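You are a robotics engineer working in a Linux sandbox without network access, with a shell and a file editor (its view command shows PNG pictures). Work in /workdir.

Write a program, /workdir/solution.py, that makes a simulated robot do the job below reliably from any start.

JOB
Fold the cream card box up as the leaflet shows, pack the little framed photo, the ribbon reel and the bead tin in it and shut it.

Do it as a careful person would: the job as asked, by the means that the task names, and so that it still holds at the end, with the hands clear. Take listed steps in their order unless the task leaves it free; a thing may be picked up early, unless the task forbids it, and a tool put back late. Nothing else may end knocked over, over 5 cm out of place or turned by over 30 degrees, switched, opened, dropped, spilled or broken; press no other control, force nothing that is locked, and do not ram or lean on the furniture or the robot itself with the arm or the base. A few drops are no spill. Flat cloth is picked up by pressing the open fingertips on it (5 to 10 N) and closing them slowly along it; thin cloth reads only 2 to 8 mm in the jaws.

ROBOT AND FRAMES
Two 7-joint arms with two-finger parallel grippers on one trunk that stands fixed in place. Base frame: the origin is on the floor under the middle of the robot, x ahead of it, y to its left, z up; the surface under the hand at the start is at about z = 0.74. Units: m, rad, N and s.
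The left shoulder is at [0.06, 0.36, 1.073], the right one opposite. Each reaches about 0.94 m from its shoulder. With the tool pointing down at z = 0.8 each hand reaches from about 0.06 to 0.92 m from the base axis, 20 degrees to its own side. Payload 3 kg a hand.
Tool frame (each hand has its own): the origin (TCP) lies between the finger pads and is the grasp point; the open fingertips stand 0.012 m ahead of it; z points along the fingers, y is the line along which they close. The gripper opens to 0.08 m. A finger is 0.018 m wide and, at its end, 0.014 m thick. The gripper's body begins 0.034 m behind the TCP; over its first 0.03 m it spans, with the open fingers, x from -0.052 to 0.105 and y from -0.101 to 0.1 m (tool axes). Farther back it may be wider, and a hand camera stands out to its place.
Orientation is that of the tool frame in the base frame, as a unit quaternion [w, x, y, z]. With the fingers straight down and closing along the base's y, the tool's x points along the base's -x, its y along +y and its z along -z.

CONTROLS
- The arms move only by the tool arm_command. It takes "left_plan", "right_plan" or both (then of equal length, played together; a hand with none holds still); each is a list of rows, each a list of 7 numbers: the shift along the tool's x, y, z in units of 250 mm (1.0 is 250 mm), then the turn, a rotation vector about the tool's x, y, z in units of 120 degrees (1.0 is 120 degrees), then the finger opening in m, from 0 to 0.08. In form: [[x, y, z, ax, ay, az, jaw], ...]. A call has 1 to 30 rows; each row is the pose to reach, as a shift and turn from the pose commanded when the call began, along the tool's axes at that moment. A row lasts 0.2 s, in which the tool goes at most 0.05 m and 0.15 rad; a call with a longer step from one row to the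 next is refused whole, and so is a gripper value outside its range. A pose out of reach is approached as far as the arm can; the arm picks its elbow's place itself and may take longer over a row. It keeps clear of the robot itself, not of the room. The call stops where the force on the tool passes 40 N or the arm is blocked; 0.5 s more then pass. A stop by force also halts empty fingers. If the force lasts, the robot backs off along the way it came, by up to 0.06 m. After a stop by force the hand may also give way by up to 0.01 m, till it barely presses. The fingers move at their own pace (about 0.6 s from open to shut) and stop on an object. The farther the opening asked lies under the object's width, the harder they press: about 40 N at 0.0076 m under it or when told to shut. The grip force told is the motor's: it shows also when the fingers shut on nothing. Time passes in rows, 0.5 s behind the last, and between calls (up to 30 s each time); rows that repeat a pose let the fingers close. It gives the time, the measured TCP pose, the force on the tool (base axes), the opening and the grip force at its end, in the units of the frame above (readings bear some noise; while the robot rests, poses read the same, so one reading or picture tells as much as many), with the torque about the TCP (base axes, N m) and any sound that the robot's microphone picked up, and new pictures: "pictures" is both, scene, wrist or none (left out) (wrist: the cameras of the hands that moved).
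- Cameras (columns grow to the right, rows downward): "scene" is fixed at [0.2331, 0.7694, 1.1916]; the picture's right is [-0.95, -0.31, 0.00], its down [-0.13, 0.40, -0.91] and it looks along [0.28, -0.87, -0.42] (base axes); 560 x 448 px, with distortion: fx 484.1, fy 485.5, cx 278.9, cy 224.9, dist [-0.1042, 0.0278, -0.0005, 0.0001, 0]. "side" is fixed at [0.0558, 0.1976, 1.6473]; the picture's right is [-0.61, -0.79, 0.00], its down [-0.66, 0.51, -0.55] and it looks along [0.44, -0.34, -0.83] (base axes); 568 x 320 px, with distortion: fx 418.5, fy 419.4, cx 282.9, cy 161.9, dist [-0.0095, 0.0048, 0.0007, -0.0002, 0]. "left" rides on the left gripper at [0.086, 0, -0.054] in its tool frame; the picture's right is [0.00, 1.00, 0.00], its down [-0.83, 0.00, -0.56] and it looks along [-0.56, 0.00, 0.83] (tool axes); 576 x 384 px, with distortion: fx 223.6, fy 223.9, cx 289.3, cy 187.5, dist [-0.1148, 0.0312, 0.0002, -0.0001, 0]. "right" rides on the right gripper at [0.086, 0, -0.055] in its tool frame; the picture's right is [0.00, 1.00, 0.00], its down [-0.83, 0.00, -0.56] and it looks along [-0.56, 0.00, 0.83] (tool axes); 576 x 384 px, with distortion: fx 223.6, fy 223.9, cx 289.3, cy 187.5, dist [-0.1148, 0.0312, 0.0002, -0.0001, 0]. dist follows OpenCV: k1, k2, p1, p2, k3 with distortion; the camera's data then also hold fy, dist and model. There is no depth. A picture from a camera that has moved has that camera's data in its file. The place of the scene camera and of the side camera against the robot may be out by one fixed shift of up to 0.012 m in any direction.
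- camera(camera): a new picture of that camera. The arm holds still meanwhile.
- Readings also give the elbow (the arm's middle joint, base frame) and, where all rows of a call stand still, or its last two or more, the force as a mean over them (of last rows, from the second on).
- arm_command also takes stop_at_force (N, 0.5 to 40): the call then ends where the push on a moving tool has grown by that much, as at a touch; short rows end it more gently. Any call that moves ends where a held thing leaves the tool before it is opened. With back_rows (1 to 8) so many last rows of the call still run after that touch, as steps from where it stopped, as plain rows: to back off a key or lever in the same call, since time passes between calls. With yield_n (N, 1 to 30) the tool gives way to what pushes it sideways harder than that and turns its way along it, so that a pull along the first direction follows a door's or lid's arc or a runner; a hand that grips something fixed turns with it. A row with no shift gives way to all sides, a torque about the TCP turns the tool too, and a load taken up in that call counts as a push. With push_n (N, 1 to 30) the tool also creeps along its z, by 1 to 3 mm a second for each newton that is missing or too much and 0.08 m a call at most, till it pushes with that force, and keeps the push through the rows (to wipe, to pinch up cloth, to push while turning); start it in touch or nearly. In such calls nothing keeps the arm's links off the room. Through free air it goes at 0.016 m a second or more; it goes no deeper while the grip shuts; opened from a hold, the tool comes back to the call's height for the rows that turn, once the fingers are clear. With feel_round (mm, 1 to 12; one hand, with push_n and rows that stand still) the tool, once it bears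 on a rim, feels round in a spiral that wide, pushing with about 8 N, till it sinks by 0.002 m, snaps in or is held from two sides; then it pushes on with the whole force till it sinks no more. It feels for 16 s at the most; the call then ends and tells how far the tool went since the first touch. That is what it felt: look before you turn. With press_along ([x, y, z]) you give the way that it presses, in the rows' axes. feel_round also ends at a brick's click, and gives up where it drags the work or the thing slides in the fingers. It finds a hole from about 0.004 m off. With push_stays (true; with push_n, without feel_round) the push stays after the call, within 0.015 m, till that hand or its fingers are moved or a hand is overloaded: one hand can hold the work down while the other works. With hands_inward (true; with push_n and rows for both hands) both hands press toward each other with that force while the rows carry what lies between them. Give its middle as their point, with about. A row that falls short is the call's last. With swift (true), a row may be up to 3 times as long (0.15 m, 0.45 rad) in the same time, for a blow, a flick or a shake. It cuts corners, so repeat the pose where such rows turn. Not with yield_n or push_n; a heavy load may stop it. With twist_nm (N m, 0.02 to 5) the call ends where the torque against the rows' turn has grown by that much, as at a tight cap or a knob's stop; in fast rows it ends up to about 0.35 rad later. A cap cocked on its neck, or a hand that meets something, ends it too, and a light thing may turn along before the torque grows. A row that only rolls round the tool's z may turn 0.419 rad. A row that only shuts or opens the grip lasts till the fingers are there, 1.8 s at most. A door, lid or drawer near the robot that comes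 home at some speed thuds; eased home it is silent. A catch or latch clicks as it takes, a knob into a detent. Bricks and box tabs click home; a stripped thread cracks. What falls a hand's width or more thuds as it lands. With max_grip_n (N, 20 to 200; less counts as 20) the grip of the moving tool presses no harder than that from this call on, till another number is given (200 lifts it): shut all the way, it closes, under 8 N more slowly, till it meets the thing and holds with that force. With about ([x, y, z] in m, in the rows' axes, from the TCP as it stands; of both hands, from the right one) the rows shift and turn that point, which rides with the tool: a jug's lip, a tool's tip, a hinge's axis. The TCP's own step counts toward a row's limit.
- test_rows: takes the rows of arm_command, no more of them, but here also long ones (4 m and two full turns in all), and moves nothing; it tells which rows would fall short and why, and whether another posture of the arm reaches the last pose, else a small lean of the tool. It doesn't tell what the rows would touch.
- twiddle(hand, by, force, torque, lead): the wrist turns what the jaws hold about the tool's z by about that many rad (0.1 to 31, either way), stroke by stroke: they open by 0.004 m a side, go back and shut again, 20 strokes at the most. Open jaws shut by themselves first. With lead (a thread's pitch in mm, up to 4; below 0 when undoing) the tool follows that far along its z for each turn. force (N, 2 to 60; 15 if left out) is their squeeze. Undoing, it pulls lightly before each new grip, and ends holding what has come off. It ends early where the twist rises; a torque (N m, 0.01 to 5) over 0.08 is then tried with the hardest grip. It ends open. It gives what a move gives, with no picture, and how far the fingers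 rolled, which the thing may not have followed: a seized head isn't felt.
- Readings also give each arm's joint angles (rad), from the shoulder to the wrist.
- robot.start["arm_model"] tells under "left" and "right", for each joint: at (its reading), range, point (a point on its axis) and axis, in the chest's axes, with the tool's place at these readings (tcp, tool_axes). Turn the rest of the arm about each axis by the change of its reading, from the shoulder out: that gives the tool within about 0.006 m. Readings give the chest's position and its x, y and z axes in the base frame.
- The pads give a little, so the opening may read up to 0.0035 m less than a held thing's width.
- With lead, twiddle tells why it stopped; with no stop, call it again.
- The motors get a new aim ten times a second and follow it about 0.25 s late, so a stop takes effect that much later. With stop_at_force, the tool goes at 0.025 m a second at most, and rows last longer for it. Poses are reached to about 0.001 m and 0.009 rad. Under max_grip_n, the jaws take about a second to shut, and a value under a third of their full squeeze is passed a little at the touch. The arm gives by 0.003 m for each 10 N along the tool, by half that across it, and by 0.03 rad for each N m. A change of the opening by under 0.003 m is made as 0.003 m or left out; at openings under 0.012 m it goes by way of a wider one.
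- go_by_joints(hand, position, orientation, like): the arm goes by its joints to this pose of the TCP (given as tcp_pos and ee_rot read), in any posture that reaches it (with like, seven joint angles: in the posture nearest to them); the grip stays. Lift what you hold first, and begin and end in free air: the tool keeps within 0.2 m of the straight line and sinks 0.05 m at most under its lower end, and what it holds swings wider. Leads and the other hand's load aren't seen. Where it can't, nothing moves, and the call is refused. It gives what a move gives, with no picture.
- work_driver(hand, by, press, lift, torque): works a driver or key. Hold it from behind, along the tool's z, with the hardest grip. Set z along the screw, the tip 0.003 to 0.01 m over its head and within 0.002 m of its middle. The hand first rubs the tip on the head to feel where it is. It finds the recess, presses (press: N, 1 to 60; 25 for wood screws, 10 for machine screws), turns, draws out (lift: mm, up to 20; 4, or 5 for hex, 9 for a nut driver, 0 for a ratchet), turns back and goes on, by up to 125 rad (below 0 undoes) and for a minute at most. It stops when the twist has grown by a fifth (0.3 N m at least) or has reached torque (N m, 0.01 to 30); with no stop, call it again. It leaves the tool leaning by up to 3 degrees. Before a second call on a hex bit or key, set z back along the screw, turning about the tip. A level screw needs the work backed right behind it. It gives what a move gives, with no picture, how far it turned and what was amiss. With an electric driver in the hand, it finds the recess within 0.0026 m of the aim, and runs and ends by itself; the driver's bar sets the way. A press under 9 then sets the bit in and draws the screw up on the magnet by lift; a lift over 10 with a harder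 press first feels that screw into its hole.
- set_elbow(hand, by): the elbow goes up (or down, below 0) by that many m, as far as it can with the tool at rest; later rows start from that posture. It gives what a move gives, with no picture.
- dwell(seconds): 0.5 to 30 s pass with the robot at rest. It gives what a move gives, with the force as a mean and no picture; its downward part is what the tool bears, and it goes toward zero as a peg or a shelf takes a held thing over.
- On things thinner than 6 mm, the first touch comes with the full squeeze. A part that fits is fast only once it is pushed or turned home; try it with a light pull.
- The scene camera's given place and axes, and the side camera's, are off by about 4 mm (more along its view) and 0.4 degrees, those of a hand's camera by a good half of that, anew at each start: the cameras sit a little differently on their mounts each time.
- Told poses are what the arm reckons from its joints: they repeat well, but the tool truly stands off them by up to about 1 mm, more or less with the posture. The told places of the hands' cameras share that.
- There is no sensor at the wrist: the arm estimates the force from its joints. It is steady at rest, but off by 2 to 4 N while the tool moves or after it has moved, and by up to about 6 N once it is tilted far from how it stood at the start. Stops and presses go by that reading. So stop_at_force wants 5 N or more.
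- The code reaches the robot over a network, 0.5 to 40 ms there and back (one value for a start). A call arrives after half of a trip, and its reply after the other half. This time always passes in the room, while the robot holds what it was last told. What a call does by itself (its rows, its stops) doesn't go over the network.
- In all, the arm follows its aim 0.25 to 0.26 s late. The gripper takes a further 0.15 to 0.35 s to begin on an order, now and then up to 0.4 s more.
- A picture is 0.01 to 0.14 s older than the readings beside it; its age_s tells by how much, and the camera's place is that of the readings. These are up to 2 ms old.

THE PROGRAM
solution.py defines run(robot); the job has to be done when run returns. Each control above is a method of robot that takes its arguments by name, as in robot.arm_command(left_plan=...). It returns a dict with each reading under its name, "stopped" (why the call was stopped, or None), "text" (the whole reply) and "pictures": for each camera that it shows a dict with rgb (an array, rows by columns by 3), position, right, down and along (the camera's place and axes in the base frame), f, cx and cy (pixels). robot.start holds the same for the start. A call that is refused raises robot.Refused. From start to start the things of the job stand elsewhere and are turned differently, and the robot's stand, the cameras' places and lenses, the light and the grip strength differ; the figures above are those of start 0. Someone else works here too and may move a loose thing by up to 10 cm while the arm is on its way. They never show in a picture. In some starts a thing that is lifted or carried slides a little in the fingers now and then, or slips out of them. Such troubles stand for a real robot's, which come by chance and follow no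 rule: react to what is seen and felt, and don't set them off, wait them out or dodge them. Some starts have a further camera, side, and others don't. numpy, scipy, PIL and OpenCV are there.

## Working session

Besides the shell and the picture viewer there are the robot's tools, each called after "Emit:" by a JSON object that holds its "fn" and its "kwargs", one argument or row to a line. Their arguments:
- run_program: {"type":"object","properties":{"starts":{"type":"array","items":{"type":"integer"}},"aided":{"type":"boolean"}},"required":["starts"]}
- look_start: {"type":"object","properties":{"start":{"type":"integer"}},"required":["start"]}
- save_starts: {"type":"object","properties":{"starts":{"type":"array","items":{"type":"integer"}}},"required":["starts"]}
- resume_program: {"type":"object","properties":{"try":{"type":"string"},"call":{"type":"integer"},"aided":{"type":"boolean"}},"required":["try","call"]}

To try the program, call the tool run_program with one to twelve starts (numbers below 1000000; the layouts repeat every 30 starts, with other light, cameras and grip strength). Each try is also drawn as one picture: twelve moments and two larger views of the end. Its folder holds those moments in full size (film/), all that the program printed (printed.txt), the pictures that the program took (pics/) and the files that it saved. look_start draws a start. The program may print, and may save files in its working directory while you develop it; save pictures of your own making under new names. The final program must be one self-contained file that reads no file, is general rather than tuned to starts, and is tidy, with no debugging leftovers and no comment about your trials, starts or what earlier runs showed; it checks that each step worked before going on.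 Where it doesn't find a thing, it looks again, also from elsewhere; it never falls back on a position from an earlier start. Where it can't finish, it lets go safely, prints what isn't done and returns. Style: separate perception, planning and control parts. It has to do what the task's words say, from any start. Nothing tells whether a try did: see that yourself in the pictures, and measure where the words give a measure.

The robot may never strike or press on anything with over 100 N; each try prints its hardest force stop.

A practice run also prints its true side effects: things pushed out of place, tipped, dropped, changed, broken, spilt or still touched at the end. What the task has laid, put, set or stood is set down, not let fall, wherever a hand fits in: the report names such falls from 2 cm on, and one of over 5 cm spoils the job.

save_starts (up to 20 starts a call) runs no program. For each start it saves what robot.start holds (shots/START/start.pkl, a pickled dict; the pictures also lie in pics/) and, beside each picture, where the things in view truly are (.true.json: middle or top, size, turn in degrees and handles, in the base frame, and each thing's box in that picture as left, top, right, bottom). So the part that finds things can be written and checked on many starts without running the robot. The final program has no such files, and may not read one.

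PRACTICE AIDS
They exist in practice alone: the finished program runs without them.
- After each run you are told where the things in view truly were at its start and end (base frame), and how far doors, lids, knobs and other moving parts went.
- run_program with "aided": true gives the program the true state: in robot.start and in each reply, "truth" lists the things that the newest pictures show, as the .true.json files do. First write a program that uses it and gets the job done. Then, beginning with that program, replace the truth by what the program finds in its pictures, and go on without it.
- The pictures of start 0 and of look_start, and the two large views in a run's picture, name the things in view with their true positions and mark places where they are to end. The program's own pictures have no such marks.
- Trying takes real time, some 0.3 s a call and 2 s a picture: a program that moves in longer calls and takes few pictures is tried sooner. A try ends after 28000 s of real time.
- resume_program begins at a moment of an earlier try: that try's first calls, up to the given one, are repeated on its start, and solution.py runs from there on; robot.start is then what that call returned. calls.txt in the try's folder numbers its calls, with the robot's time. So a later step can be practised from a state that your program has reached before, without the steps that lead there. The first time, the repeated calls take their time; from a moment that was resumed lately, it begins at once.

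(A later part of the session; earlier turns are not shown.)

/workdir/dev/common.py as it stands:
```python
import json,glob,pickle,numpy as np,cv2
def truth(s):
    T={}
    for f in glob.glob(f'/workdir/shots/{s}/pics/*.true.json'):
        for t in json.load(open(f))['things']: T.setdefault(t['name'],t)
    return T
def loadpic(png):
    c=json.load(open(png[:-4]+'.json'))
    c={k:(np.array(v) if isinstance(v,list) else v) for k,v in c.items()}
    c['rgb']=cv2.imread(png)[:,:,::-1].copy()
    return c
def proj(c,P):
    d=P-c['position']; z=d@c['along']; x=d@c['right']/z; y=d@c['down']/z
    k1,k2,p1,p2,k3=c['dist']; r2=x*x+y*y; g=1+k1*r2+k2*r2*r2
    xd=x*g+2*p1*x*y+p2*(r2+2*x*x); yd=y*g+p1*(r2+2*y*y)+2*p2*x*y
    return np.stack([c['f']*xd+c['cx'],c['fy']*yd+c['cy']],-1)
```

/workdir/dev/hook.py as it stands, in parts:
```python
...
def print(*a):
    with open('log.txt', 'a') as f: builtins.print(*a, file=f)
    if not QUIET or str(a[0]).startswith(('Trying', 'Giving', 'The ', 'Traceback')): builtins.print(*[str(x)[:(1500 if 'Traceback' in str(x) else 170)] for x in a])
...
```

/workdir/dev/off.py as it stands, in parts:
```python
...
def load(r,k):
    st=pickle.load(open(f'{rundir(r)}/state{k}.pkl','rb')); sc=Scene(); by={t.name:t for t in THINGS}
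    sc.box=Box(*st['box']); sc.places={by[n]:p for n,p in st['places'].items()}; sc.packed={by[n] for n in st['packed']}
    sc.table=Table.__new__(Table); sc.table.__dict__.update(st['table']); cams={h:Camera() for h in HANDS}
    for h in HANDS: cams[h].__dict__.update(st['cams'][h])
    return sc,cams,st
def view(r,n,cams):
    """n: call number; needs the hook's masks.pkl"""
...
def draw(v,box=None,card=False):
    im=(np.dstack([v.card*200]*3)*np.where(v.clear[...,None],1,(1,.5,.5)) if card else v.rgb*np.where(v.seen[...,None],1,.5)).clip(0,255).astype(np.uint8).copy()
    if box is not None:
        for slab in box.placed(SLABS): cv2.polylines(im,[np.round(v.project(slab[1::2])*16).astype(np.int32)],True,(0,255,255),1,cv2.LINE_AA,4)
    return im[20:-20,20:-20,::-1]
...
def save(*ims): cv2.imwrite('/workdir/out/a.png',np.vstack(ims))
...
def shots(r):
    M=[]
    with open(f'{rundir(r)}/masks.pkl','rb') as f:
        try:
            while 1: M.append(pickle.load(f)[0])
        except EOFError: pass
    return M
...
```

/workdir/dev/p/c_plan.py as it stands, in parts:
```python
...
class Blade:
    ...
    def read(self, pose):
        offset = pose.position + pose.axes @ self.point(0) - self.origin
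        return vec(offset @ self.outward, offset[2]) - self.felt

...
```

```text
truly, at the start (base frame, m): cream card box middle [0.535, -0.015, 0.741], turned 177.0 degrees; little framed photo middle [0.599, 0.239, 0.748], turned -127.0 degrees; cream card box inside top [0.535, -0.016, 0.743], turned 177.0 degrees; ribbon reel middle [0.501, 0.258, 0.749], turned -103.0 degrees; bead tin middle [0.53, -0.399, 0.749], turned -87.0 degrees; cream card box lid middle [0.525, -0.208, 0.741], turned to 0.0 degrees (shut 90.0, open 0.0); cream card box left lid wing middle [0.623, -0.216, 0.741], turned to 0.0 degrees (shut 90.0, open 0.0); cream card box lid flap middle [0.52, -0.297, 0.741], turned to 0.0 degrees (shut 90.0, open 0.0); cream card box inner wall middle [0.544, 0.136, 0.741], turned to 0.0 degrees (shut 90.0, open 0.0); cream card box back wall middle [0.53, -0.114, 0.741], turned to -0.0 degrees (shut 90.0, open 0.0); cream card box right lid wing middle [0.425, -0.205, 0.741], turned to 0.0 degrees (shut 90.0, open 0.0); cream card box wall top middle [0.542, 0.11, 0.741], turned to -0.0 degrees (shut 90.0, open 0.0); cream card box left back ear middle [0.639, -0.119, 0.741], turned to 0.0 degrees (shut 90.0, open 0.0); cream card box left front ear middle [0.65, 0.081, 0.741], turned to -0.0 degrees (shut 90.0, open 0.0); cream card box front wall middle [0.541, 0.084, 0.741], turned to -0.0 degrees (shut 90.0, open 0.0); cream card box right back ear middle [0.421, -0.107, 0.741], turned to 0.0 degrees (shut 90.0, open 0.0)
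truly, at the end (base frame, m): cream card box middle [0.512, 0.001, 0.741], turned -180.0 degrees; little framed photo middle [0.543, 0.018, 0.751], turned 179.0 degrees; cream card box inside top [0.512, 0.0, 0.743], turned -180.0 degrees; ribbon reel middle [0.489, -0.032, 0.752], turned -137.0 degrees; bead tin middle [0.477, 0.028, 0.752], turned -90.0 degrees; cream card box wall top middle [0.512, 0.075, 0.787], turned to 87.5 degrees (shut 90.0, open 0.0); cream card box front wall middle [0.512, 0.078, 0.764], turned to 89.3 degrees (shut 90.0, open 0.0); cream card box inner wall middle [0.512, 0.071, 0.765], turned to 91.6 degrees (shut 90.0, open 0.0); cream card box lid flap middle [0.512, 0.067, 0.765], turned to 85.5 degrees (shut 90.0, open 0.0); cream card box left front ear middle [0.571, 0.075, 0.764], turned to 89.6 degrees (shut 90.0, open 0.0); cream card box right front ear middle [0.454, 0.075, 0.764], turned to 89.6 degrees (shut 90.0, open 0.0); cream card box back wall middle [0.513, -0.076, 0.764], turned to 87.3 degrees (shut 90.0, open 0.0); cream card box left back ear middle [0.574, -0.072, 0.764], turned to 89.4 degrees (shut 90.0, open 0.0); cream card box right back ear middle [0.451, -0.072, 0.764], turned to 89.4 degrees (shut 90.0, open 0.0); cream card box lid middle [0.512, -0.006, 0.785], turned to 94.1 degrees (shut 90.0, open 0.0); cream card box left lid wing middle [0.594, -0.003, 0.768], turned to 92.3 degrees (shut 90.0, open 0.0)
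truly, parts that move: cream card box lid turns from 90 (shut) to 0 (open) degrees: 0 at the start, -0.7 to 94.1 on the way, 94.1 at the end; cream card box left lid wing turns from 90 (shut) to 0 (open) degrees: 0 at the start, 0 to 156.3 on the way, 92.3 at the end; cream card box lid flap turns from 90 (shut) to 0 (open) degrees: 0 at the start, 0 to 101 on the way, 85.5 at the end; cream card box inner wall turns from 90 (shut) to 0 (open) degrees: 0 at the start, 0 to 99.8 on the way, 91.6 at the end; cream card box back wall turns from 90 (shut) to 0 (open) degrees: -0 at the start, -0.1 to 90.6 on the way, 87.3 at the end; cream card box right lid wing turns from 90 (shut) to 0 (open) degrees: 0 at the start, 0 to 157.6 on the way, 93.1 at the end; cream card box wall top turns from 90 (shut) to 0 (open) degrees: -0 at the start, -0.2 to 97.6 on the way, 87.5 at the end; cream card box left back ear turns from 90 (shut) to 0 (open) degrees: 0 at the start, -25.4 to 155.9 on the way, 89.4 at the end
The box is folded, packed and shut.

start 68: the program ran to its end; ended at 923 s after 470 calls; force stops 0; side effects: none; picture: runs/095_start68/film.png
truly, at the start (base frame, m): cream card box middle [0.543, 0.101, 0.741], turned 168.0 degrees; little framed photo middle [0.593, 0.353, 0.748], turned -87.0 degrees; cream card box inside top [0.543, 0.1, 0.743], turned 168.0 degrees; ribbon reel middle [0.447, 0.344, 0.749], turned -88.0 degrees; bead tin middle [0.542, -0.287, 0.749], turned -96.0 degrees; cream card box lid middle [0.504, -0.088, 0.741], turned to 0.0 degrees (shut 90.0, open 0.0); cream card box lid flap middle [0.486, -0.176, 0.741], turned to 0.0 degrees (shut 90.0, open 0.0); cream card box left lid wing middle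 [0.601, -0.111, 0.741], turned to 0.0 degrees (shut 90.0, open 0.0); cream card box back wall middle [0.523, 0.004, 0.741], turned to -0.0 degrees (shut 90.0, open 0.0); cream card box right lid wing middle [0.407, -0.071, 0.741], turned to 0.0 degrees (shut 90.0, open 0.0); cream card box left back ear middle [0.63, -0.017, 0.741], turned to 0.0 degrees (shut 90.0, open 0.0); cream card box right back ear middle [0.417, 0.027, 0.741], turned to 0.0 degrees (shut 90.0, open 0.0); cream card box inner wall middle [0.574, 0.249, 0.741], turned to 0.0 degrees (shut 90.0, open 0.0); cream card box wall top middle [0.569, 0.224, 0.741], turned to -0.0 degrees (shut 90.0, open 0.0); gift box leaflet middle [0.806, -0.06, 0.873], turned -105.0 degrees; cream card box right front ear middle [0.457, 0.223, 0.741], turned to -0.0 degrees (shut 90.0, open 0.0)
truly, at the end (base frame, m): cream card box middle [0.54, 0.103, 0.741], turned 168.0 degrees; little framed photo middle [0.575, 0.108, 0.751], turned 168.0 degrees; cream card box inside top [0.54, 0.101, 0.743], turned 168.0 degrees; ribbon reel middle [0.509, 0.07, 0.752], turned -125.0 degrees; bead tin middle [0.509, 0.133, 0.752], turned -101.0 degrees; cream card box wall top middle [0.555, 0.175, 0.787], turned to 87.2 degrees (shut 90.0, open 0.0); cream card box front wall middle [0.556, 0.178, 0.764], turned to 89.3 degrees (shut 90.0, open 0.0); cream card box inner wall middle [0.555, 0.171, 0.765], turned to 91.9 degrees (shut 90.0, open 0.0); cream card box lid flap middle [0.554, 0.166, 0.767], turned to 86.1 degrees (shut 90.0, open 0.0); cream card box right front ear middle [0.498, 0.186, 0.764], turned to 89.6 degrees (shut 90.0, open 0.0); cream card box left front ear middle [0.612, 0.163, 0.764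], turned to 89.6 degrees (shut 90.0, open 0.0); cream card box back wall middle [0.525, 0.027, 0.764], turned to 87.2 degrees (shut 90.0, open 0.0); cream card box right back ear middle [0.465, 0.043, 0.764], turned to 89.4 degrees (shut 90.0, open 0.0); cream card box left back ear middle [0.586, 0.018, 0.764], turned to 89.3 degrees (shut 90.0, open 0.0); cream card box lid middle [0.539, 0.096, 0.786], turned to 93.4 degrees (shut 90.0, open 0.0); cream card box right lid wing middle [0.46, 0.115, 0.769], turned to 94.0 degrees (shut 90.0, open 0.0)
truly, parts that move: cream card box lid turns from 90 (shut) to 0 (open) degrees: 0 at the start, -0.6 to 93.4 on the way, 93.4 at the end; cream card box lid flap turns from 90 (shut) to 0 (open) degrees: 0 at the start, 0 to 102.3 on the way, 86.1 at the end; cream card box left lid wing turns from 90 (shut) to 0 (open) degrees: 0 at the start, 0 to 157.5 on the way, 93.1 at the end; cream card box back wall turns from 90 (shut) to 0 (open) degrees: -0 at the start, -0 to 90.6 on the way, 87.2 at the end; cream card box right lid wing turns from 90 (shut) to 0 (open) degrees: 0 at the start, 0 to 158.9 on the way, 94 at the end; cream card box left back ear turns from 90 (shut) to 0 (open) degrees: 0 at the start, -24.9 to 157 on the way, 89.3 at the end; cream card box right back ear turns from 90 (shut) to 0 (open) degrees: 0 at the start, -21.5 to 156 on the way, 89.4 at the end; cream card box inner wall turns from 90 (shut) to 0 (open) degrees: 0 at the start, 0 to 101.9 on the way, 91.9 at the end
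Trying to pack the little framed photo: stopped in row 4 (left hand): the held thing left the tool; the commanded pose is now the measured one.
The box is folded, packed and shut.

start 69: the program ran to its end; ended at 997 s after 490 calls; force stops 2, the hardest at 40 N; side effects: none; picture: runs/095_start69/film.png
truly, at the start (base frame, m): cream card box middle [0.62, 0.025, 0.741], turned 179.0 degrees; little framed photo middle [0.667, 0.307, 0.748], turned -74.0 degrees; cream card box inside top [0.62, 0.023, 0.743], turned 179.0 degrees; ribbon reel middle [0.53, 0.287, 0.749], turned -102.0 degrees; bead tin middle [0.608, -0.348, 0.749], turned -75.0 degrees; cream card box lid middle [0.616, -0.169, 0.741], turned to 0.0 degrees (shut 90.0, open 0.0); cream card box right lid wing middle [0.516, -0.169, 0.741], turned to 0.0 degrees (shut 90.0, open 0.0); cream card box back wall middle [0.618, -0.075, 0.741], turned to -0.0 degrees (shut 90.0, open 0.0); cream card box lid flap middle [0.614, -0.258, 0.741], turned to 0.0 degrees (shut 90.0, open 0.0); cream card box left lid wing middle [0.715, -0.174, 0.741], turned to 0.0 degrees (shut 90.0, open 0.0); cream card box right back ear middle [0.509, -0.072, 0.741], turned to 0.0 degrees (shut 90.0, open 0.0); cream card box left back ear middle [0.727, -0.076, 0.741], turned to 0.0 degrees (shut 90.0, open 0.0); cream card box right front ear middle [0.513, 0.129, 0.741], turned to -0.0 degrees (shut 90.0, open 0.0); cream card box right side middle [0.511, 0.027, 0.741], turned to 0.0 degrees (shut 90.0, open 0.0); cream card box left side middle [0.729, 0.022, 0.741], turned to 0.0 degrees (shut 90.0, open 0.0); cream card box inner wall middle [0.623, 0.175, 0.741], turned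 to 0.0 degrees (shut 90.0, open 0.0)
truly, at the end (base frame, m): cream card box middle [0.601, 0.031, 0.741], turned -180.0 degrees; little framed photo middle [0.631, 0.049, 0.751], turned 180.0 degrees; cream card box inside top [0.601, 0.03, 0.743], turned -180.0 degrees; ribbon reel middle [0.576, -0.005, 0.752], turned -133.0 degrees; bead tin middle [0.564, 0.058, 0.752], turned -89.0 degrees; cream card box wall top middle [0.601, 0.105, 0.787], turned to 86.5 degrees (shut 90.0, open 0.0); cream card box front wall middle [0.601, 0.108, 0.764], turned to 89.4 degrees (shut 90.0, open 0.0); cream card box inner wall middle [0.601, 0.101, 0.765], turned to 92.6 degrees (shut 90.0, open 0.0); cream card box lid flap middle [0.601, 0.097, 0.765], turned to 85.6 degrees (shut 90.0, open 0.0); cream card box right front ear middle [0.543, 0.105, 0.764], turned to 89.6 degrees (shut 90.0, open 0.0); cream card box left front ear middle [0.659, 0.105, 0.764], turned to 89.6 degrees (shut 90.0, open 0.0); cream card box back wall middle [0.601, -0.046, 0.764], turned to 87.3 degrees (shut 90.0, open 0.0); cream card box right back ear middle [0.54, -0.042, 0.764], turned to 89.5 degrees (shut 90.0, open 0.0); cream card box left back ear middle [0.663, -0.042, 0.764], turned to 89.5 degrees (shut 90.0, open 0.0); cream card box lid middle [0.601, 0.024, 0.785], turned to 94.0 degrees (shut 90.0, open 0.0); cream card box right lid wing middle [0.52, 0.027, 0.768], turned to 94.0 degrees (shut 90.0, open 0.0)
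truly, parts that move: cream card box lid turns from 90 (shut) to 0 (open) degrees: 0 at the start, -0.7 to 94 on the way, 94 at the end; cream card box right lid wing turns from 90 (shut) to 0 (open) degrees: 0 at the start, 0 to 158.8 on the way, 94 at the end; cream card box back wall turns from 90 (shut) to 0 (open) degrees: -0 at the start, -0 to 90.6 on the way, 87.3 at the end; cream card box lid flap turns from 90 (shut) to 0 (open) degrees: 0 at the start, -0.1 to 101.4 on the way, 85.6 at the end; cream card box left lid wing turns from 90 (shut) to 0 (open) degrees: 0 at the start, 0 to 159.4 on the way, 94.3 at the end; cream card box right back ear turns from 90 (shut) to 0 (open) degrees: 0 at the start, -27.9 to 156.6 on the way, 89.5 at the end; cream card box left back ear turns from 90 (shut) to 0 (open) degrees: 0 at the start, -26.1 to 153.3 on the way, 89.5 at the end; cream card box right front ear turns from 90 (shut) to 0 (open) degrees: -0 at the start, -27.9 to 156.2 on the way, 89.6 at the end
Trying to fold the far side: stopped in row 6 (left hand): the force on the tool passed its limit at 40 N (the readings are from after the stop); the commanded pose is no
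Trying to fold the far side: stopped in row 9 (left hand): the force on the tool passed its limit at 40 N (the readings are from after the stop); the commanded pose is no
Trying to look at the box: a pose is out of reach.
The box is folded, packed and shut.

start 70: the program ran to its end; ended at 926 s after 454 calls; force stops 0; side effects: none; picture: runs/095_start70/film.png
truly, at the start (base frame, m): cream card box middle [0.6, 0.048, 0.741], turned -166.0 degrees; little framed photo middle [0.678, 0.303, 0.748], turned -98.0 degrees; cream card box inside top [0.6, 0.046, 0.743], turned -166.0 degrees; ribbon reel middle [0.523, 0.307, 0.749], turned -113.0 degrees; bead tin middle [0.595, -0.333, 0.749], turned -113.0 degrees; cream card box lid flap middle [0.666, -0.227, 0.741], turned to 0.0 degrees (shut 90.0, open 0.0); cream card box lid middle [0.645, -0.14, 0.741], turned to 0.0 degrees (shut 90.0, open 0.0); cream card box right lid wing middle [0.549, -0.166, 0.741], turned to 0.0 degrees (shut 90.0, open 0.0); cream card box left lid wing middle [0.742, -0.12, 0.741], turned to 0.0 degrees (shut 90.0, open 0.0); cream card box back wall middle [0.623, -0.049, 0.741], turned to -0.0 degrees (shut 90.0, open 0.0); cream card box right back ear middle [0.517, -0.074, 0.741], turned to 0.0 degrees (shut 90.0, open 0.0); cream card box left back ear middle [0.729, -0.023, 0.741], turned to 0.0 degrees (shut 90.0, open 0.0); cardboard base middle [0.542, -0.493, 0.745], turned 67.0 degrees; cream card box inner wall middle [0.564, 0.194, 0.741], turned to 0.0 degrees (shut 90.0, open 0.0); cream card box wall top middle [0.57, 0.169, 0.741], turned to -0.0 degrees (shut 90.0, open 0.0); cream card box right front ear middle [0.47,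 0.121, 0.741], turned to -0.0 degrees (shut 90.0, open 0.0)
truly, at the end (base frame, m): cream card box middle [0.498, 0.061, 0.741], turned -180.0 degrees; little framed photo middle [0.528, 0.079, 0.751], turned -180.0 degrees; cream card box inside top [0.498, 0.06, 0.743], turned -180.0 degrees; ribbon reel middle [0.474, 0.025, 0.752], turned -148.0 degrees; bead tin middle [0.46, 0.089, 0.752], turned -89.0 degrees; cream card box wall top middle [0.498, 0.135, 0.787], turned to 88.7 degrees (shut 90.0, open 0.0); cream card box front wall middle [0.498, 0.138, 0.764], turned to 89.3 degrees (shut 90.0, open 0.0); cream card box inner wall middle [0.498, 0.131, 0.765], turned to 90.4 degrees (shut 90.0, open 0.0); cream card box lid flap middle [0.498, 0.127, 0.764], turned to 85.2 degrees (shut 90.0, open 0.0); cream card box right front ear middle [0.44, 0.134, 0.764], turned to 89.6 degrees (shut 90.0, open 0.0); cream card box left front ear middle [0.556, 0.135, 0.764], turned to 89.6 degrees (shut 90.0, open 0.0); cream card box back wall middle [0.499, -0.016, 0.764], turned to 87.3 degrees (shut 90.0, open 0.0); cream card box right back ear middle [0.438, -0.012, 0.764], turned to 89.4 degrees (shut 90.0, open 0.0); cream card box left back ear middle [0.56, -0.012, 0.764], turned to 89.4 degrees (shut 90.0, open 0.0); cream card box lid middle [0.498, 0.054, 0.784], turned to 94.4 degrees (shut 90.0, open 0.0); cream card box right lid wing middle [0.418, 0.056, 0.767], turned to 93.8 degrees (shut 90.0, open 0.0)
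truly, parts that move: cream card box lid flap turns from 90 (shut) to 0 (open) degrees: 0 at the start, 0 to 98.8 on the way, 85.2 at the end; cream card box lid turns from 90 (shut) to 0 (open) degrees: 0 at the start, -0.8 to 94.4 on the way, 94.4 at the end; cream card box right lid wing turns from 90 (shut) to 0 (open) degrees: 0 at the start, 0 to 158.7 on the way, 93.8 at the end; cream card box left lid wing turns from 90 (shut) to 0 (open) degrees: 0 at the start, 0 to 158.3 on the way, 93.7 at the end; cream card box back wall turns from 90 (shut) to 0 (open) degrees: -0 at the start, -0.1 to 90.6 on the way, 87.3 at the end; cream card box right back ear turns from 90 (shut) to 0 (open) degrees: 0 at the start, -27.9 to 157.7 on the way, 89.4 at the end; cream card box left back ear turns from 90 (shut) to 0 (open) degrees: 0 at the start, -27.9 to 152.7 on the way, 89.4 at the end; cream card box inner wall turns from 90 (shut) to 0 (open) degrees: 0 at the start, 0 to 109.3 on the way, 90.4 at the end
The box is folded, packed and shut.

start 74: the program ran to its end; ended at 1003 s after 489 calls; force stops 0; side effects: none; picture: runs/095_start74/film.png
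truly, at the start (base frame, m): cream card box middle [0.722, 0.093, 0.741], turned 143.0 degrees; little framed photo middle [0.769, 0.367, 0.748], turned -88.0 degrees; cream card box inside top [0.721, 0.091, 0.743], turned 143.0 degrees; ribbon reel middle [0.64, 0.305, 0.749], turned -92.0 degrees; bead tin middle [0.665, -0.295, 0.749], turned -57.0 degrees; cream card box right side middle [0.634, 0.158, 0.741], turned to 0.0 degrees (shut 90.0, open 0.0); cream card box left lid wing middle [0.685, -0.124, 0.741], turned to 0.0 degrees (shut 90.0, open 0.0); cream card box lid flap middle [0.554, -0.135, 0.741], turned to 0.0 degrees (shut 90.0, open 0.0); cream card box right back ear middle [0.576, 0.078, 0.741], turned to 0.0 degrees (shut 90.0, open 0.0); cream card box right front ear middle [0.695, 0.239, 0.741], turned to -0.0 degrees (shut 90.0, open 0.0); cream card box lid middle [0.607, -0.063, 0.741], turned to 0.0 degrees (shut 90.0, open 0.0); cream card box left back ear middle [0.751, -0.051, 0.741], turned to 0.0 degrees (shut 90.0, open 0.0); cream card box right lid wing middle [0.526, -0.006, 0.741], turned to 0.0 degrees (shut 90.0, open 0.0); cream card box back wall middle [0.663, 0.013, 0.741], turned to -0.0 degrees (shut 90.0, open 0.0); cardboard base middle [0.75, -0.442, 0.745], turned 77.0 degrees
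truly, at the end (base frame, m): cream card box middle [0.579, 0.022, 0.741], turned -179.0 degrees; little framed photo middle [0.612, 0.039, 0.751], turned -178.0 degrees; cream card box inside top [0.579, 0.021, 0.743], turned -179.0 degrees; ribbon reel middle [0.558, -0.013, 0.752], turned -127.0 degrees; bead tin middle [0.542, 0.047, 0.752], turned -88.0 degrees; cream card box wall top middle [0.578, 0.096, 0.787], turned to 86.8 degrees (shut 90.0, open 0.0); cream card box front wall middle [0.578, 0.099, 0.764], turned to 89.4 degrees (shut 90.0, open 0.0); cream card box inner wall middle [0.578, 0.092, 0.765], turned to 92.3 degrees (shut 90.0, open 0.0); cream card box lid flap middle [0.578, 0.088, 0.764], turned to 85.2 degrees (shut 90.0, open 0.0); cream card box right front ear middle [0.52, 0.095, 0.764], turned to 89.6 degrees (shut 90.0, open 0.0); cream card box left front ear middle [0.636, 0.097, 0.764], turned to 89.6 degrees (shut 90.0, open 0.0); cream card box back wall middle [0.581, -0.055, 0.764], turned to 87.3 degrees (shut 90.0, open 0.0); cream card box right back ear middle [0.52, -0.052, 0.764], turned to 89.5 degrees (shut 90.0, open 0.0); cream card box left back ear middle [0.642, -0.05, 0.764], turned to 89.5 degrees (shut 90.0, open 0.0); cream card box lid middle [0.579, 0.015, 0.784], turned to 94.4 degrees (shut 90.0, open 0.0); cream card box right lid wing middle [0.498, 0.016, 0.767], turned to 93.6 degrees (shut 90.0, open 0.0)
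truly, parts that move: cream card box right side turns from 90 (shut) to 0 (open) degrees: 0 at the start, 0 to 144.7 on the way, 89.5 at the end; cream card box left lid wing turns from 90 (shut) to 0 (open) degrees: 0 at the start, 0 to 158.3 on the way, 93.6 at the end; cream card box lid flap turns from 90 (shut) to 0 (open) degrees: 0 at the start, 0 to 97.7 on the way, 85.2 at the end; cream card box right back ear turns from 90 (shut) to 0 (open) degrees: 0 at the start, -24.2 to 153.5 on the way, 89.5 at the end; cream card box right front ear turns from 90 (shut) to 0 (open) degrees: -0 at the start, -24.2 to 154.9 on the way, 89.6 at the end; cream card box lid turns from 90 (shut) to 0 (open) degrees: 0 at the start, -0.7 to 94.4 on the way, 94.4 at the end; cream card box left back ear turns from 90 (shut) to 0 (open) degrees: 0 at the start, -24.8 to 156.5 on the way, 89.5 at the end; cream card box right lid wing turns from 90 (shut) to 0 (open) degrees: 0 at the start, 0 to 158.3 on the way, 93.6 at the end
The box is folded, packed and shut.

start 76: the program ran to its end; ended at 867 s after 430 calls; force stops 0; side effects: none; picture: runs/095_start76/film.png
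truly, at the start (base frame, m): cream card box middle [0.616, 0.028, 0.741], turned -160.0 degrees; little framed photo middle [0.708, 0.255, 0.748], turned -109.0 degrees; cream card box inside top [0.616, 0.026, 0.743], turned -160.0 degrees; ribbon reel middle [0.59, 0.292, 0.749], turned -67.0 degrees; bead tin middle [0.638, -0.343, 0.749], turned -100.0 degrees; cream card box right lid wing middle [0.59, -0.191, 0.741], turned to 0.0 degrees (shut 90.0, open 0.0); cream card box right back ear middle [0.547, -0.102, 0.741], turned to 0.0 degrees (shut 90.0, open 0.0); cream card box inner wall middle [0.564, 0.169, 0.741], turned to 0.0 degrees (shut 90.0, open 0.0); cream card box wall top middle [0.573, 0.145, 0.741], turned to -0.0 degrees (shut 90.0, open 0.0); cream card box front wall middle [0.582, 0.121, 0.741], turned to -0.0 degrees (shut 90.0, open 0.0); cream card box lid middle [0.682, -0.154, 0.741], turned to 0.0 degrees (shut 90.0, open 0.0); cream card box right side middle [0.513, -0.01, 0.741], turned to 0.0 degrees (shut 90.0, open 0.0); cream card box left front ear middle [0.683, 0.161, 0.741], turned to -0.0 degrees (shut 90.0, open 0.0); cream card box right front ear middle [0.478, 0.086, 0.741], turned to -0.0 degrees (shut 90.0, open 0.0); cream card box back wall middle [0.65, -0.066, 0.741], turned to -0.0 degrees (shut 90.0, open 0.0); cream card box lid flap middle [0.712, -0.238, 0.741], turned to 0.0 degrees (shut 90.0, open 0.0)
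truly, at the end (base frame, m): cream card box middle [0.546, 0.042, 0.741], turned -178.0 degrees; little framed photo middle [0.575, 0.06, 0.751], turned -177.0 degrees; cream card box inside top [0.546, 0.041, 0.743], turned -178.0 degrees; ribbon reel middle [0.523, 0.004, 0.752], turned -93.0 degrees; bead tin middle [0.507, 0.066, 0.752], turned -88.0 degrees; cream card box wall top middle [0.543, 0.116, 0.787], turned to 86.8 degrees (shut 90.0, open 0.0); cream card box front wall middle [0.543, 0.119, 0.764], turned to 89.3 degrees (shut 90.0, open 0.0); cream card box inner wall middle [0.543, 0.112, 0.765], turned to 92.3 degrees (shut 90.0, open 0.0); cream card box lid flap middle [0.544, 0.108, 0.764], turned to 85.0 degrees (shut 90.0, open 0.0); cream card box left front ear middle [0.601, 0.118, 0.764], turned to 89.6 degrees (shut 90.0, open 0.0); cream card box right front ear middle [0.485, 0.114, 0.764], turned to 89.6 degrees (shut 90.0, open 0.0); cream card box back wall middle [0.549, -0.035, 0.764], turned to 87.3 degrees (shut 90.0, open 0.0); cream card box right back ear middle [0.488, -0.033, 0.764], turned to 89.4 degrees (shut 90.0, open 0.0); cream card box left back ear middle [0.61, -0.029, 0.764], turned to 89.4 degrees (shut 90.0, open 0.0); cream card box lid middle [0.546, 0.035, 0.784], turned to 94.6 degrees (shut 90.0, open 0.0); cream card box left lid wing middle [0.627, 0.041, 0.767], turned to 93.1 degrees (shut 90.0, open 0.0)
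truly, parts that move: cream card box right lid wing turns from 90 (shut) to 0 (open) degrees: 0 at the start, 0 to 155.5 on the way, 91.9 at the end; cream card box right back ear turns from 90 (shut) to 0 (open) degrees: 0 at the start, -24.4 to 156.4 on the way, 89.4 at the end; cream card box inner wall turns from 90 (shut) to 0 (open) degrees: 0 at the start, 0 to 109.1 on the way, 92.3 at the end; cream card box wall top turns from 90 (shut) to 0 (open) degrees: -0 at the start, -0.3 to 97.7 on the way, 86.8 at the end; cream card box front wall turns from 90 (shut) to 0 (open) degrees: -0 at the start, -0.2 to 90.7 on the way, 89.3 at the end; cream card box lid turns from 90 (shut) to 0 (open) degrees: 0 at the start, -0.8 to 94.6 on the way, 94.6 at the end; cream card box right side turns from 90 (shut) to 0 (open) degrees: 0 at the start, 0 to 144.8 on the way, 89.5 at the end; cream card box left front ear turns from 90 (shut) to 0 (open) degrees: -0 at the start, -23.9 to 152.9 on the way, 89.6 at the end
The box is folded, packed and shut.

start 77: the program ran to its end; ended at 1234 s after 646 calls; force stops 3, the hardest at 46 N; side effects: none; picture: runs/095_start77/film.png
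truly, at the start (base frame, m): cream card box middle [0.509, 0.038, 0.741], turned -170.0 degrees; little framed photo middle [0.58, 0.318, 0.748], turned -68.0 degrees; cream card box inside top [0.509, 0.036, 0.743], turned -170.0 degrees; ribbon reel middle [0.437, 0.266, 0.749], turned -73.0 degrees; bead tin middle [0.463, -0.336, 0.749], turned -78.0 degrees; cream card box lid middle [0.544, -0.152, 0.741], turned to 0.0 degrees (shut 90.0, open 0.0); cream card box lid flap middle [0.56, -0.24, 0.741], turned to 0.0 degrees (shut 90.0, open 0.0); cream card box left lid wing middle [0.642, -0.137, 0.741], turned to 0.0 degrees (shut 90.0, open 0.0); cream card box back wall middle [0.527, -0.06, 0.741], turned to -0.0 degrees (shut 90.0, open 0.0); cream card box right lid wing middle [0.447, -0.173, 0.741], turned to 0.0 degrees (shut 90.0, open 0.0); cream card box left back ear middle [0.634, -0.04, 0.741], turned to 0.0 degrees (shut 90.0, open 0.0); gift box leaflet middle [0.825, -0.046, 0.873], turned -95.0 degrees; cream card box right back ear middle [0.42, -0.079, 0.741], turned to 0.0 degrees (shut 90.0, open 0.0); cream card box left side middle [0.616, 0.057, 0.741], turned to 0.0 degrees (shut 90.0, open 0.0); cream card box inner wall middle [0.482, 0.186, 0.741], turned to 0.0 degrees (shut 90.0, open 0.0); cream card box wall top middle [0.487, 0.161, 0.741], turned to -0.0 degrees (shut 90.0, open 0.0)
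truly, at the end (base frame, m): cream card box middle [0.451, 0.117, 0.742], turned 180.0 degrees; little framed photo middle [0.595, 0.328, 0.748], turned -68.0 degrees; cream card box inside top [0.451, 0.116, 0.743], turned 180.0 degrees; ribbon reel middle [0.436, 0.377, 0.749], turned -73.0 degrees; bead tin middle [0.588, -0.335, 0.749], turned -78.0 degrees; cream card box inner wall middle [0.451, 0.208, 0.787], turned to 68.7 degrees (shut 90.0, open 0.0); cream card box wall top middle [0.451, 0.228, 0.775], turned to 46.9 degrees (shut 90.0, open 0.0); cream card box front wall middle [0.451, 0.211, 0.756], turned to 41.3 degrees (shut 90.0, open 0.0); cream card box lid middle [0.451, -0.076, 0.741], turned to 0.0 degrees (shut 90.0, open 0.0); cream card box right front ear middle [0.392, 0.192, 0.766], turned to 87.3 degrees (shut 90.0, open 0.0); cream card box left front ear middle [0.511, 0.191, 0.766], turned to 88.5 degrees (shut 90.0, open 0.0); cream card box lid flap middle [0.451, -0.165, 0.742], turned to 0.5 degrees (shut 90.0, open 0.0); cream card box right lid wing middle [0.352, -0.079, 0.742], turned to 0.2 degrees (shut 90.0, open 0.0); cream card box left lid wing middle [0.55, -0.079, 0.742], turned to 0.3 degrees (shut 90.0, open 0.0); cream card box back wall middle [0.451, 0.018, 0.742], turned to -0.0 degrees (shut 90.0, open 0.0); cream card box left back ear middle [0.514, 0.044, 0.766], turned to 90.2 degrees (shut 90.0, open 0.0)
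truly, parts that move: cream card box lid turns from 90 (shut) to 0 (open) degrees: 0 at the start, -0.1 to 0.7 on the way, 0 at the end; cream card box lid flap turns from 90 (shut) to 0 (open) degrees: 0 at the start, 0 to 0.5 on the way, 0.5 at the end; cream card box left lid wing turns from 90 (shut) to 0 (open) degrees: 0 at the start, 0 to 0.3 on the way, 0.3 at the end; cream card box back wall turns from 90 (shut) to 0 (open) degrees: -0 at the start, -0.8 to 0.1 on the way, -0 at the end; cream card box right lid wing turns from 90 (shut) to 0 (open) degrees: 0 at the start, 0 to 0.2 on the way, 0.2 at the end; cream card box left back ear turns from 90 (shut) to 0 (open) degrees: 0 at the start, -23.7 to 153.2 on the way, 90.2 at the end; cream card box right back ear turns from 90 (shut) to 0 (open) degrees: 0 at the start, -27.8 to 156.7 on the way, 92.4 at the end; cream card box left side turns from 90 (shut) to 0 (open) degrees: 0 at the start, 0 to 144.6 on the way, 85.8 at the end
Trying to fold the back wall: stopped in row 8 (left hand): the force on the tool passed its limit at 45 N (the readings are from after the stop); the commanded pose is n
Trying to fold the back wall: stopped in row 4 (left hand): the force on the tool passed its limit at 46 N (the readings are from after the stop); the commanded pose is n
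Trying to fold the back wall: the box has been moved.
Trying to fold the back wall: stopped in row 4 (left hand): the force on the tool passed its limit at 44 N (the readings are from after the stop); the commanded pose is n
Giving up: could not fold the back wall. Not done: fold the back wall, fold the near wing, fold the far wing, fold the flap, set the tray down, pack the little framed pho
```

```bash
cd /workdir; python3 dev/dig.py 095 | cut -c1-210; echo; grep -A14 "== 8" runs/095_start77/log.txt | cut -c1-220; grep -A4 "== 9" runs/095_start64/log.txt | cut -c1-200; head -2 runs/095_start64/log.txt | cut -c1-200
```

```text
095_start60 DONE t=888 n=20 share 0.81/0.94
  s8 ! 219 stopped in row 27 (right hand): the held thing left the tool; the commanded pose is now the measured one
  s11 ! 308 stopped in row 3 (right hand): the force on the tool passed its limit at 40 N (the readings are from after the stop); the commanded pose is now 
095_start61 DONE t=964 n=21 share 0.81/0.89
  s TROUBLE at 6 ['run:1647', 'survey:1238', 'overlook:1200', 'fly:1112', 'check_apart:1025']
  s Looking for the box: the arms would touch each other or the wall.
  s6 182: LFe=71/90
  s15 TROUBLE at 391 ['run:1651', 'carry_out:1634', 'attempt:1625', 'pack:1549', 'pick:1312']
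  s15 399: reel->[733 361 749]e93
  s17 474: photo->[612  39 751]?
095_start62 DONE t=1042 n=22 share 0.79/0.91
  s1 ! 51 stopped in row 6 (left hand): the force on the tool passed its limit at 40 N (the readings are from after the stop); the commanded pose is now th
  s17 506: err=[-0.   3.1  0.1] photo->[571  27 751]? tin->[502  32 752]?
095_start63 DONE t=921 n=21 share 0.84/0.92
  s TROUBLE at 6 ['run:1647', 'survey:1238', 'overlook:1200', 'fly:1112', 'check_apart:1025']
  s Looking for the box: the arms would touch each other or the wall.
  s8 ! 224 stopped in row 3 (right hand): the force on the tool passed its limit at 40 N (the readings are from after the stop); the commanded pose is now 
  s8 TROUBLE at 224 ['carry_out:1634', 'attempt:1625', 'roll_front:1469', 'move:1073', 'move_both:1069']
  s11 ! 301 stopped in row 3 (left hand): the force on the tool passed its limit at 40 N (the readings are from after the stop); the commanded pose is now t
  s14 TROUBLE at 365 ['run:1651', 'carry_out:1634', 'attempt:1625', 'pack:1549', 'pick:1312']
  s14 373: photo->[784 353 748]e58
  s16 441: photo->[579  76 751]e6
  s17 469: photo->[578  80 751]?
095_start64 FAIL t=681 n=16 share 0.93/0.95
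  s TROUBLE at 6 ['run:1647', 'survey:1238', 'overlook:1200', 'fly:1112', 'check_apart:1025']
  s Looking for the box: the arms would touch each other or the wall.
  s10 ! 274 the right forearm leant on something, up to 41 N | hardest press of base, trunk or arm so far: 41 N | stopped in row 3 (right hand): the arm was
  s10 TROUBLE at 274 ['fold_over:1404', 'lift_edge:1390', 'travel:1189', 'move:1073', 'move_both:1069']
  s10 ! 275 the right forearm leant on something, up to 47 N | hardest press of base, trunk or arm so far: 46 N | stopped in row 12 (right hand): the arm wa
  s10 TROUBLE at 275 ['let_go:1209', 'attempt:1625', 'free:1224', 'move:1073', 'move_both:1069']
  s10 ! 276 hardest press of base, trunk or arm so far: 46 N
  s10 ! 278 hardest press of base, trunk or arm so far: 46 N
  s10 ! 280 hardest press of base, trunk or arm so far: 46 N
  s10 ! 284 hardest press of base, trunk or arm so far: 46 N
  s10 ! 286 hardest press of base, trunk or arm so far: 46 N
  s10 ! 287 hardest press of base, trunk or arm so far: 46 N
  s10 ! 288 hardest press of base, trunk or arm so far: 46 N
  s10 ! 290 hardest press of base, trunk or arm so far: 46 N
  s10 ! 292 the right forearm leant on something, up to 39 N | hardest press of base, trunk or arm so far: 46 N | stopped in row 3 (right hand): the arm was
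  s10 TROUBLE at 292 ['fold_over:1404', 'lift_edge:1390', 'travel:1189', 'move:1073', 'move_both:1069']
  s10 ! 293 the right forearm leant on something, up to 33 N | hardest press of base, trunk or arm so far: 46 N
  s10 TROUBLE at 294 ['attempt:1625', 'inspect:1249', 'watch:1195', 'travel:1186', 'fly:1118']
  s10 ! 296 hardest press of base, trunk or arm so far: 46 N
  s10 ! 298 hardest press of base, trunk or arm so far: 46 N
  s10 ! 302 hardest press of base, trunk or arm so far: 46 N
  s10 ! 304 hardest press of base, trunk or arm so far: 46 N
  s10 ! 305 hardest press of base, trunk or arm so far: 46 N
  s10 ! 306 hardest press of base, trunk or arm so far: 46 N
  s10 ! 308 hardest press of base, trunk or arm so far: 46 N
  s10 ! 310 the right forearm leant on something, up to 34 N | hardest press of base, trunk or arm so far: 46 N | stopped in row 3 (right hand): the arm was
  s10 TROUBLE at 310 ['fold_over:1404', 'lift_edge:1390', 'travel:1189', 'move:1073', 'move_both:1069']
  s10 ! 311 the right forearm leant on something, up to 39 N | hardest press of base, trunk or arm so far: 46 N | stopped in row 1 (right hand): the arm was
  s10 TROUBLE at 311 ['let_go:1209', 'attempt:1625', 'free:1224', 'move:1073', 'move_both:1069']
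  s10 ! 312 the right forearm leant on something, up to 5 N | hardest press of base, trunk or arm so far: 46 N
  s10 ! 314 hardest press of base, trunk or arm so far: 46 N
  s10 ! 316 hardest press of base, trunk or arm so far: 46 N
  s10 ! 320 hardest press of base, trunk or arm so far: 46 N
  s10 ! 322 hardest press of base, trunk or arm so far: 46 N
  s10 ! 323 hardest press of base, trunk or arm so far: 46 N
  s10 ! 324 hardest press of base, trunk or arm so far: 46 N
  s10 ! 326 hardest press of base, trunk or arm so far: 46 N
  s10 ! 328 the right forearm leant on something, up to 44 N | hardest press of base, trunk or arm so far: 46 N | stopped in row 3 (right hand): the arm was
  s10 TROUBLE at 328 ['fold_over:1404', 'lift_edge:1390', 'travel:1189', 'move:1073', 'move_both:1069']
  s10 ! 329 the right forearm leant on something, up to 43 N | hardest press of base, trunk or arm so far: 46 N | stopped in row 12 (right hand): the arm wa
  s10 TROUBLE at 329 ['let_go:1209', 'attempt:1625', 'free:1224', 'move:1073', 'move_both:1069']
  s10 ! 330 hardest press of base, trunk or arm so far: 46 N
  s10 ! 332 hardest press of base, trunk or arm so far: 46 N
  s10 ! 334 hardest press of base, trunk or arm so far: 46 N
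  s10 TROUBLE at 336 ['<module>:74', 'run:1767', 'run:1651', 'carry_out:1642']
  s10 Giving up: could not fold the near wing. Not done: fold the near wing, fold the far wing, fold the flap, set the tray down, pack the little framed pho
095_start66 DONE t=897 n=20 share 0.86/0.92
  s6 178: LFe=66/94
  s8 ! 217 stopped in row 24 (left hand): the held thing left the tool; the commanded pose is now the measured one
  s8 238: LFe=66/90
095_start68 DONE t=923 n=21 share 0.77/0.92
  s14 ! 370 stopped in row 4 (left hand): the held thing left the tool; the commanded pose is now the measured one
  s14 TROUBLE at 370 ['pack:1552', 'put:1317', 'travel:1189', 'move:1073', 'move_both:1069']
  s17 470: photo->[575 108 751]? reel->[509  70 752]? tin->[509 133 752]?
095_start69 DONE t=997 n=22 share 0.88/0.95
  s2 ! 67 stopped in row 6 (left hand): the force on the tool passed its limit at 40 N (the readings are from after the stop); the commanded pose is now th
  s2 TROUBLE at 67 ['fold_over:1404', 'lift_edge:1390', 'travel:1189', 'move:1073', 'move_both:1069']
  s2 ! 82 stopped in row 9 (left hand): the force on the tool passed its limit at 40 N (the readings are from after the stop); the commanded pose is now th
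  s2 TROUBLE at 82 ['fold_over:1404', 'lift_edge:1390', 'travel:1189', 'move:1073', 'move_both:1069']
  s8 247: I=49/64
  s8 ! 257 stopped in row 25 (left hand): the held thing left the tool; the commanded pose is now the measured one
  s11 ! 347 left hand out of reach, approached as far as the arm can: row 5 (row 5: the arm would meet the other arm; short by 0.034 m and 0.0 rad)
  s11 TROUBLE at 347 ['inspect:1249', 'watch:1195', 'travel:1185', 'move:1073', 'move_both:1069']
  s17 490: photo->[631  49 751]?
095_start70 DONE t=926 n=20 share 0.88/0.94
  s17 454: tin->[460  89 752]?
095_start74 DONE t=1003 n=22 share 0.84/0.91
  s TROUBLE at 6 ['run:1647', 'survey:1238', 'overlook:1200', 'fly:1112', 'check_apart:1025']
  s Looking for the box: the arms would touch each other or the wall.
  s6 202: LFe=59/94
  s6 220: LFe=67/94
  s8 279: LFe=67/90
095_start76 DONE t=867 n=19 share 0.74/0.92
  s6 159: LFe=75/91
  s17 430: photo->[575  60 751]? tin->[507  66 752]?
095_start77 FAIL t=1234 n=34 share 0.45/0.90
  s9 497: T=85/76
  s9 514: I=95/104
  s9 531: T=85/73
  s9 548: I=95/107
  s9 565: share 0.56 F=89/52 T=85/45 I=95/73
  s9 ! 572 stopped in row 8 (left hand): the force on the tool passed its limit at 45 N (the readings are from after the stop); the commanded pose is now t
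  s9 TROUBLE at 572 ['attempt:1625', 'crease_back:1495', 'travel:1189', 'move:1073', 'move_both:1069']
  s9 follow failed 581 (145, 0.44)
  s9 590: share 0.53
  s9 ! 595 stopped in row 4 (left hand): the force on the tool passed its limit at 46 N (the readings are from after the stop); the commanded pose is now t
  s9 TROUBLE at 595 ['make_room:1365', 'slide_box:1348', 'take_handle:1337', 'move:1073', 'move_both:1069']
  s9 603: share 0.45 F=89/41 I=95/69
  s9 TROUBLE at 608 ['carry_out:1634', 'attempt:1625', 'crease_back:1493', 'hold_down:1383', 'confirm:1265']
  s9 follow failed 615 (110, 0.33)
  s9 624: share 0.52
  s9 ! 629 stopped in row 4 (left hand): the force on the tool passed its limit at 44 N (the readings are from after the stop); the commanded pose is now t
  s9 TROUBLE at 629 ['make_room:1365', 'slide_box:1348', 'take_handle:1337', 'move:1073', 'move_both:1069']
  s9 follow failed 637 (145, 0.43)
  s9 646: share 0.54
  s9 TROUBLE at 646 ['<module>:74', 'run:1767', 'run:1651', 'carry_out:1642']
  s9 Giving up: could not fold the back wall. Not done: fold the back wall, fold the near wing, fold the far wing, fold the flap, set the tray down, pack t

== 8 roll and lock the front wall (call 333)
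[354 t=674 cpu=78] inspect (316, 0.97) box=[446.3 -22.  180.6] err=[ 0.3 -0.  -0.4] photo->[595 328 748]e1
[373 t=702 cpu=81] inspect (316, 0.98) box=[446.2 -21.8 180.6] err=[ 0.2  0.2 -0.4] reel->[436 377 749]e1
[390 t=734 cpu=84] inspect (316, 0.98) box=[450.2 119.4 179.7] err=[ 0.2 -0.6 -0.3]
[407 t=764 cpu=86] inspect (319, 0.98) box=[449.6 119.5 179.7] err=[ 0.6 -0.5 -0.3]
[424 t=794 cpu=88] inspect (313, 0.98) box=[449.7 118.9 179.8] err=[-0.3 -0.1 -0.2]
[441 t=823 cpu=91] inspect (320, 0.99) box=[450.4 118.7 179.4] err=[ 0.4 -0.3 -0.6]
   ! 467 heard: click, click
[480 t=912 cpu=98] inspect (329, 0.98) box=[449.2 118.1 179.3] err=[ 0.2  0.1 -0.7] Rs=90 Ls=90 LFe=90/90 F=89/90 T=85/79 I=95/100 GAP 13
== 9 fold the back wall (call 478)
[497 t=948 cpu=100] inspect (324, 0.97) box=[449.6 120.  180. ] err=[-0.4  0.  -0. ] T=85/76
[514 t=980 cpu=102] inspect (328, 0.96) box=[449.8 119.9 179.7] err=[-0.2 -0.1 -0.3] I=95/104
[531 t=1011 cpu=105] inspect (339, 0.97) box=[450.1 119.4 179.8] err=[ 0.1 -0.6 -0.2] T=85/73
[548 t=1043 cpu=107] inspect (331, 0.98) box=[449.8 120.  180.1] err=[-0.2 -0.   0.1] I=95/107
[565 t=1076 cpu=112] inspect (195, 0.56) box=[450.8 119.1 179.8] err=[-0.2  0.1 -0.2] RFe=90/88 F=89/52 T=85/45 I=95/73
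== 9 fold the back wall (call 242)
[264 t=550 cpu=75] inspect (244, 0.95) box=[550.1  57.4 181.9] Rs=90/89 Ls=90/89 B=41
== 10 fold the near wing (call 262)
   ! 274 the right forearm leant on something, up to 41 N | hardest press of base, trunk or arm so far: 41 N | stopped in row 3 (right hand): the arm was blocked (forearm on something outside); the co
   TROUBLE at 274 ['fold_over:1404', 'lift_edge:1390', 'travel:1189', 'move:1073', 'move_both:1069']
   TROUBLE at 6 ['run:1647', 'survey:1238', 'overlook:1200', 'fly:1112', 'check_apart:1025']
Looking for the box: the arms would touch each other or the wall.
```

```bash
cd /workdir; for s in 60 61 62 63 64 66 68 69 70 74 76 77; do echo $s $(grep "edge" runs/095_start$s/log.txt | cut -c1-22); done; python3 - <<'E'
exec(open('/workdir/dev/off.py').read())
ims=[]
for r in ('095_start64',):
    sc,cams,st=load(r,1); t=sc.table
    im=np.dstack([t.top*200,t.top*200,t.taken*200]).astype(np.uint8)
    im=cv2.resize(im[::-1,:].transpose(1,0,2)[::-1],None,fx=2,fy=2,interpolation=cv2.INTER_NEAREST)
    ns=shots(r)[:8]; print(ns)
    vs=[draw(view(r,n,cams)) for n in ns[3:6:2]]
    top=np.hstack(vs); im=cv2.copyMakeBorder(im,0,0,0,top.shape[1]-im.shape[1],cv2.BORDER_CONSTANT)
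    save(top,im)
E
```

```text
60 edge 100.0 -728.0 t
61 edge 476.0 -676.0 t
62 edge 428.0 -776.0 t
63 edge 428.0 -628.0 t
64 edge 432.0 -680.0 t TROUBLE at 274 ['fo TROUBLE at 292 ['fo TROUBLE at 310 ['fo TROUBLE at 328 ['fo
66 edge 332.0 -784.0 t
68 edge 100.0 -676.0 t
69 edge 100.0 -600.0 t TROUBLE at 67 ['fol TROUBLE at 82 ['fol
70 edge 380.0 -728.0 t
74 edge 484.0 -680.0 t
76 edge 432.0 -724.0 t
77 edge 220.0 -728.0 t
[4, 5, 10, 11, 15, 16, 21, 22]
```

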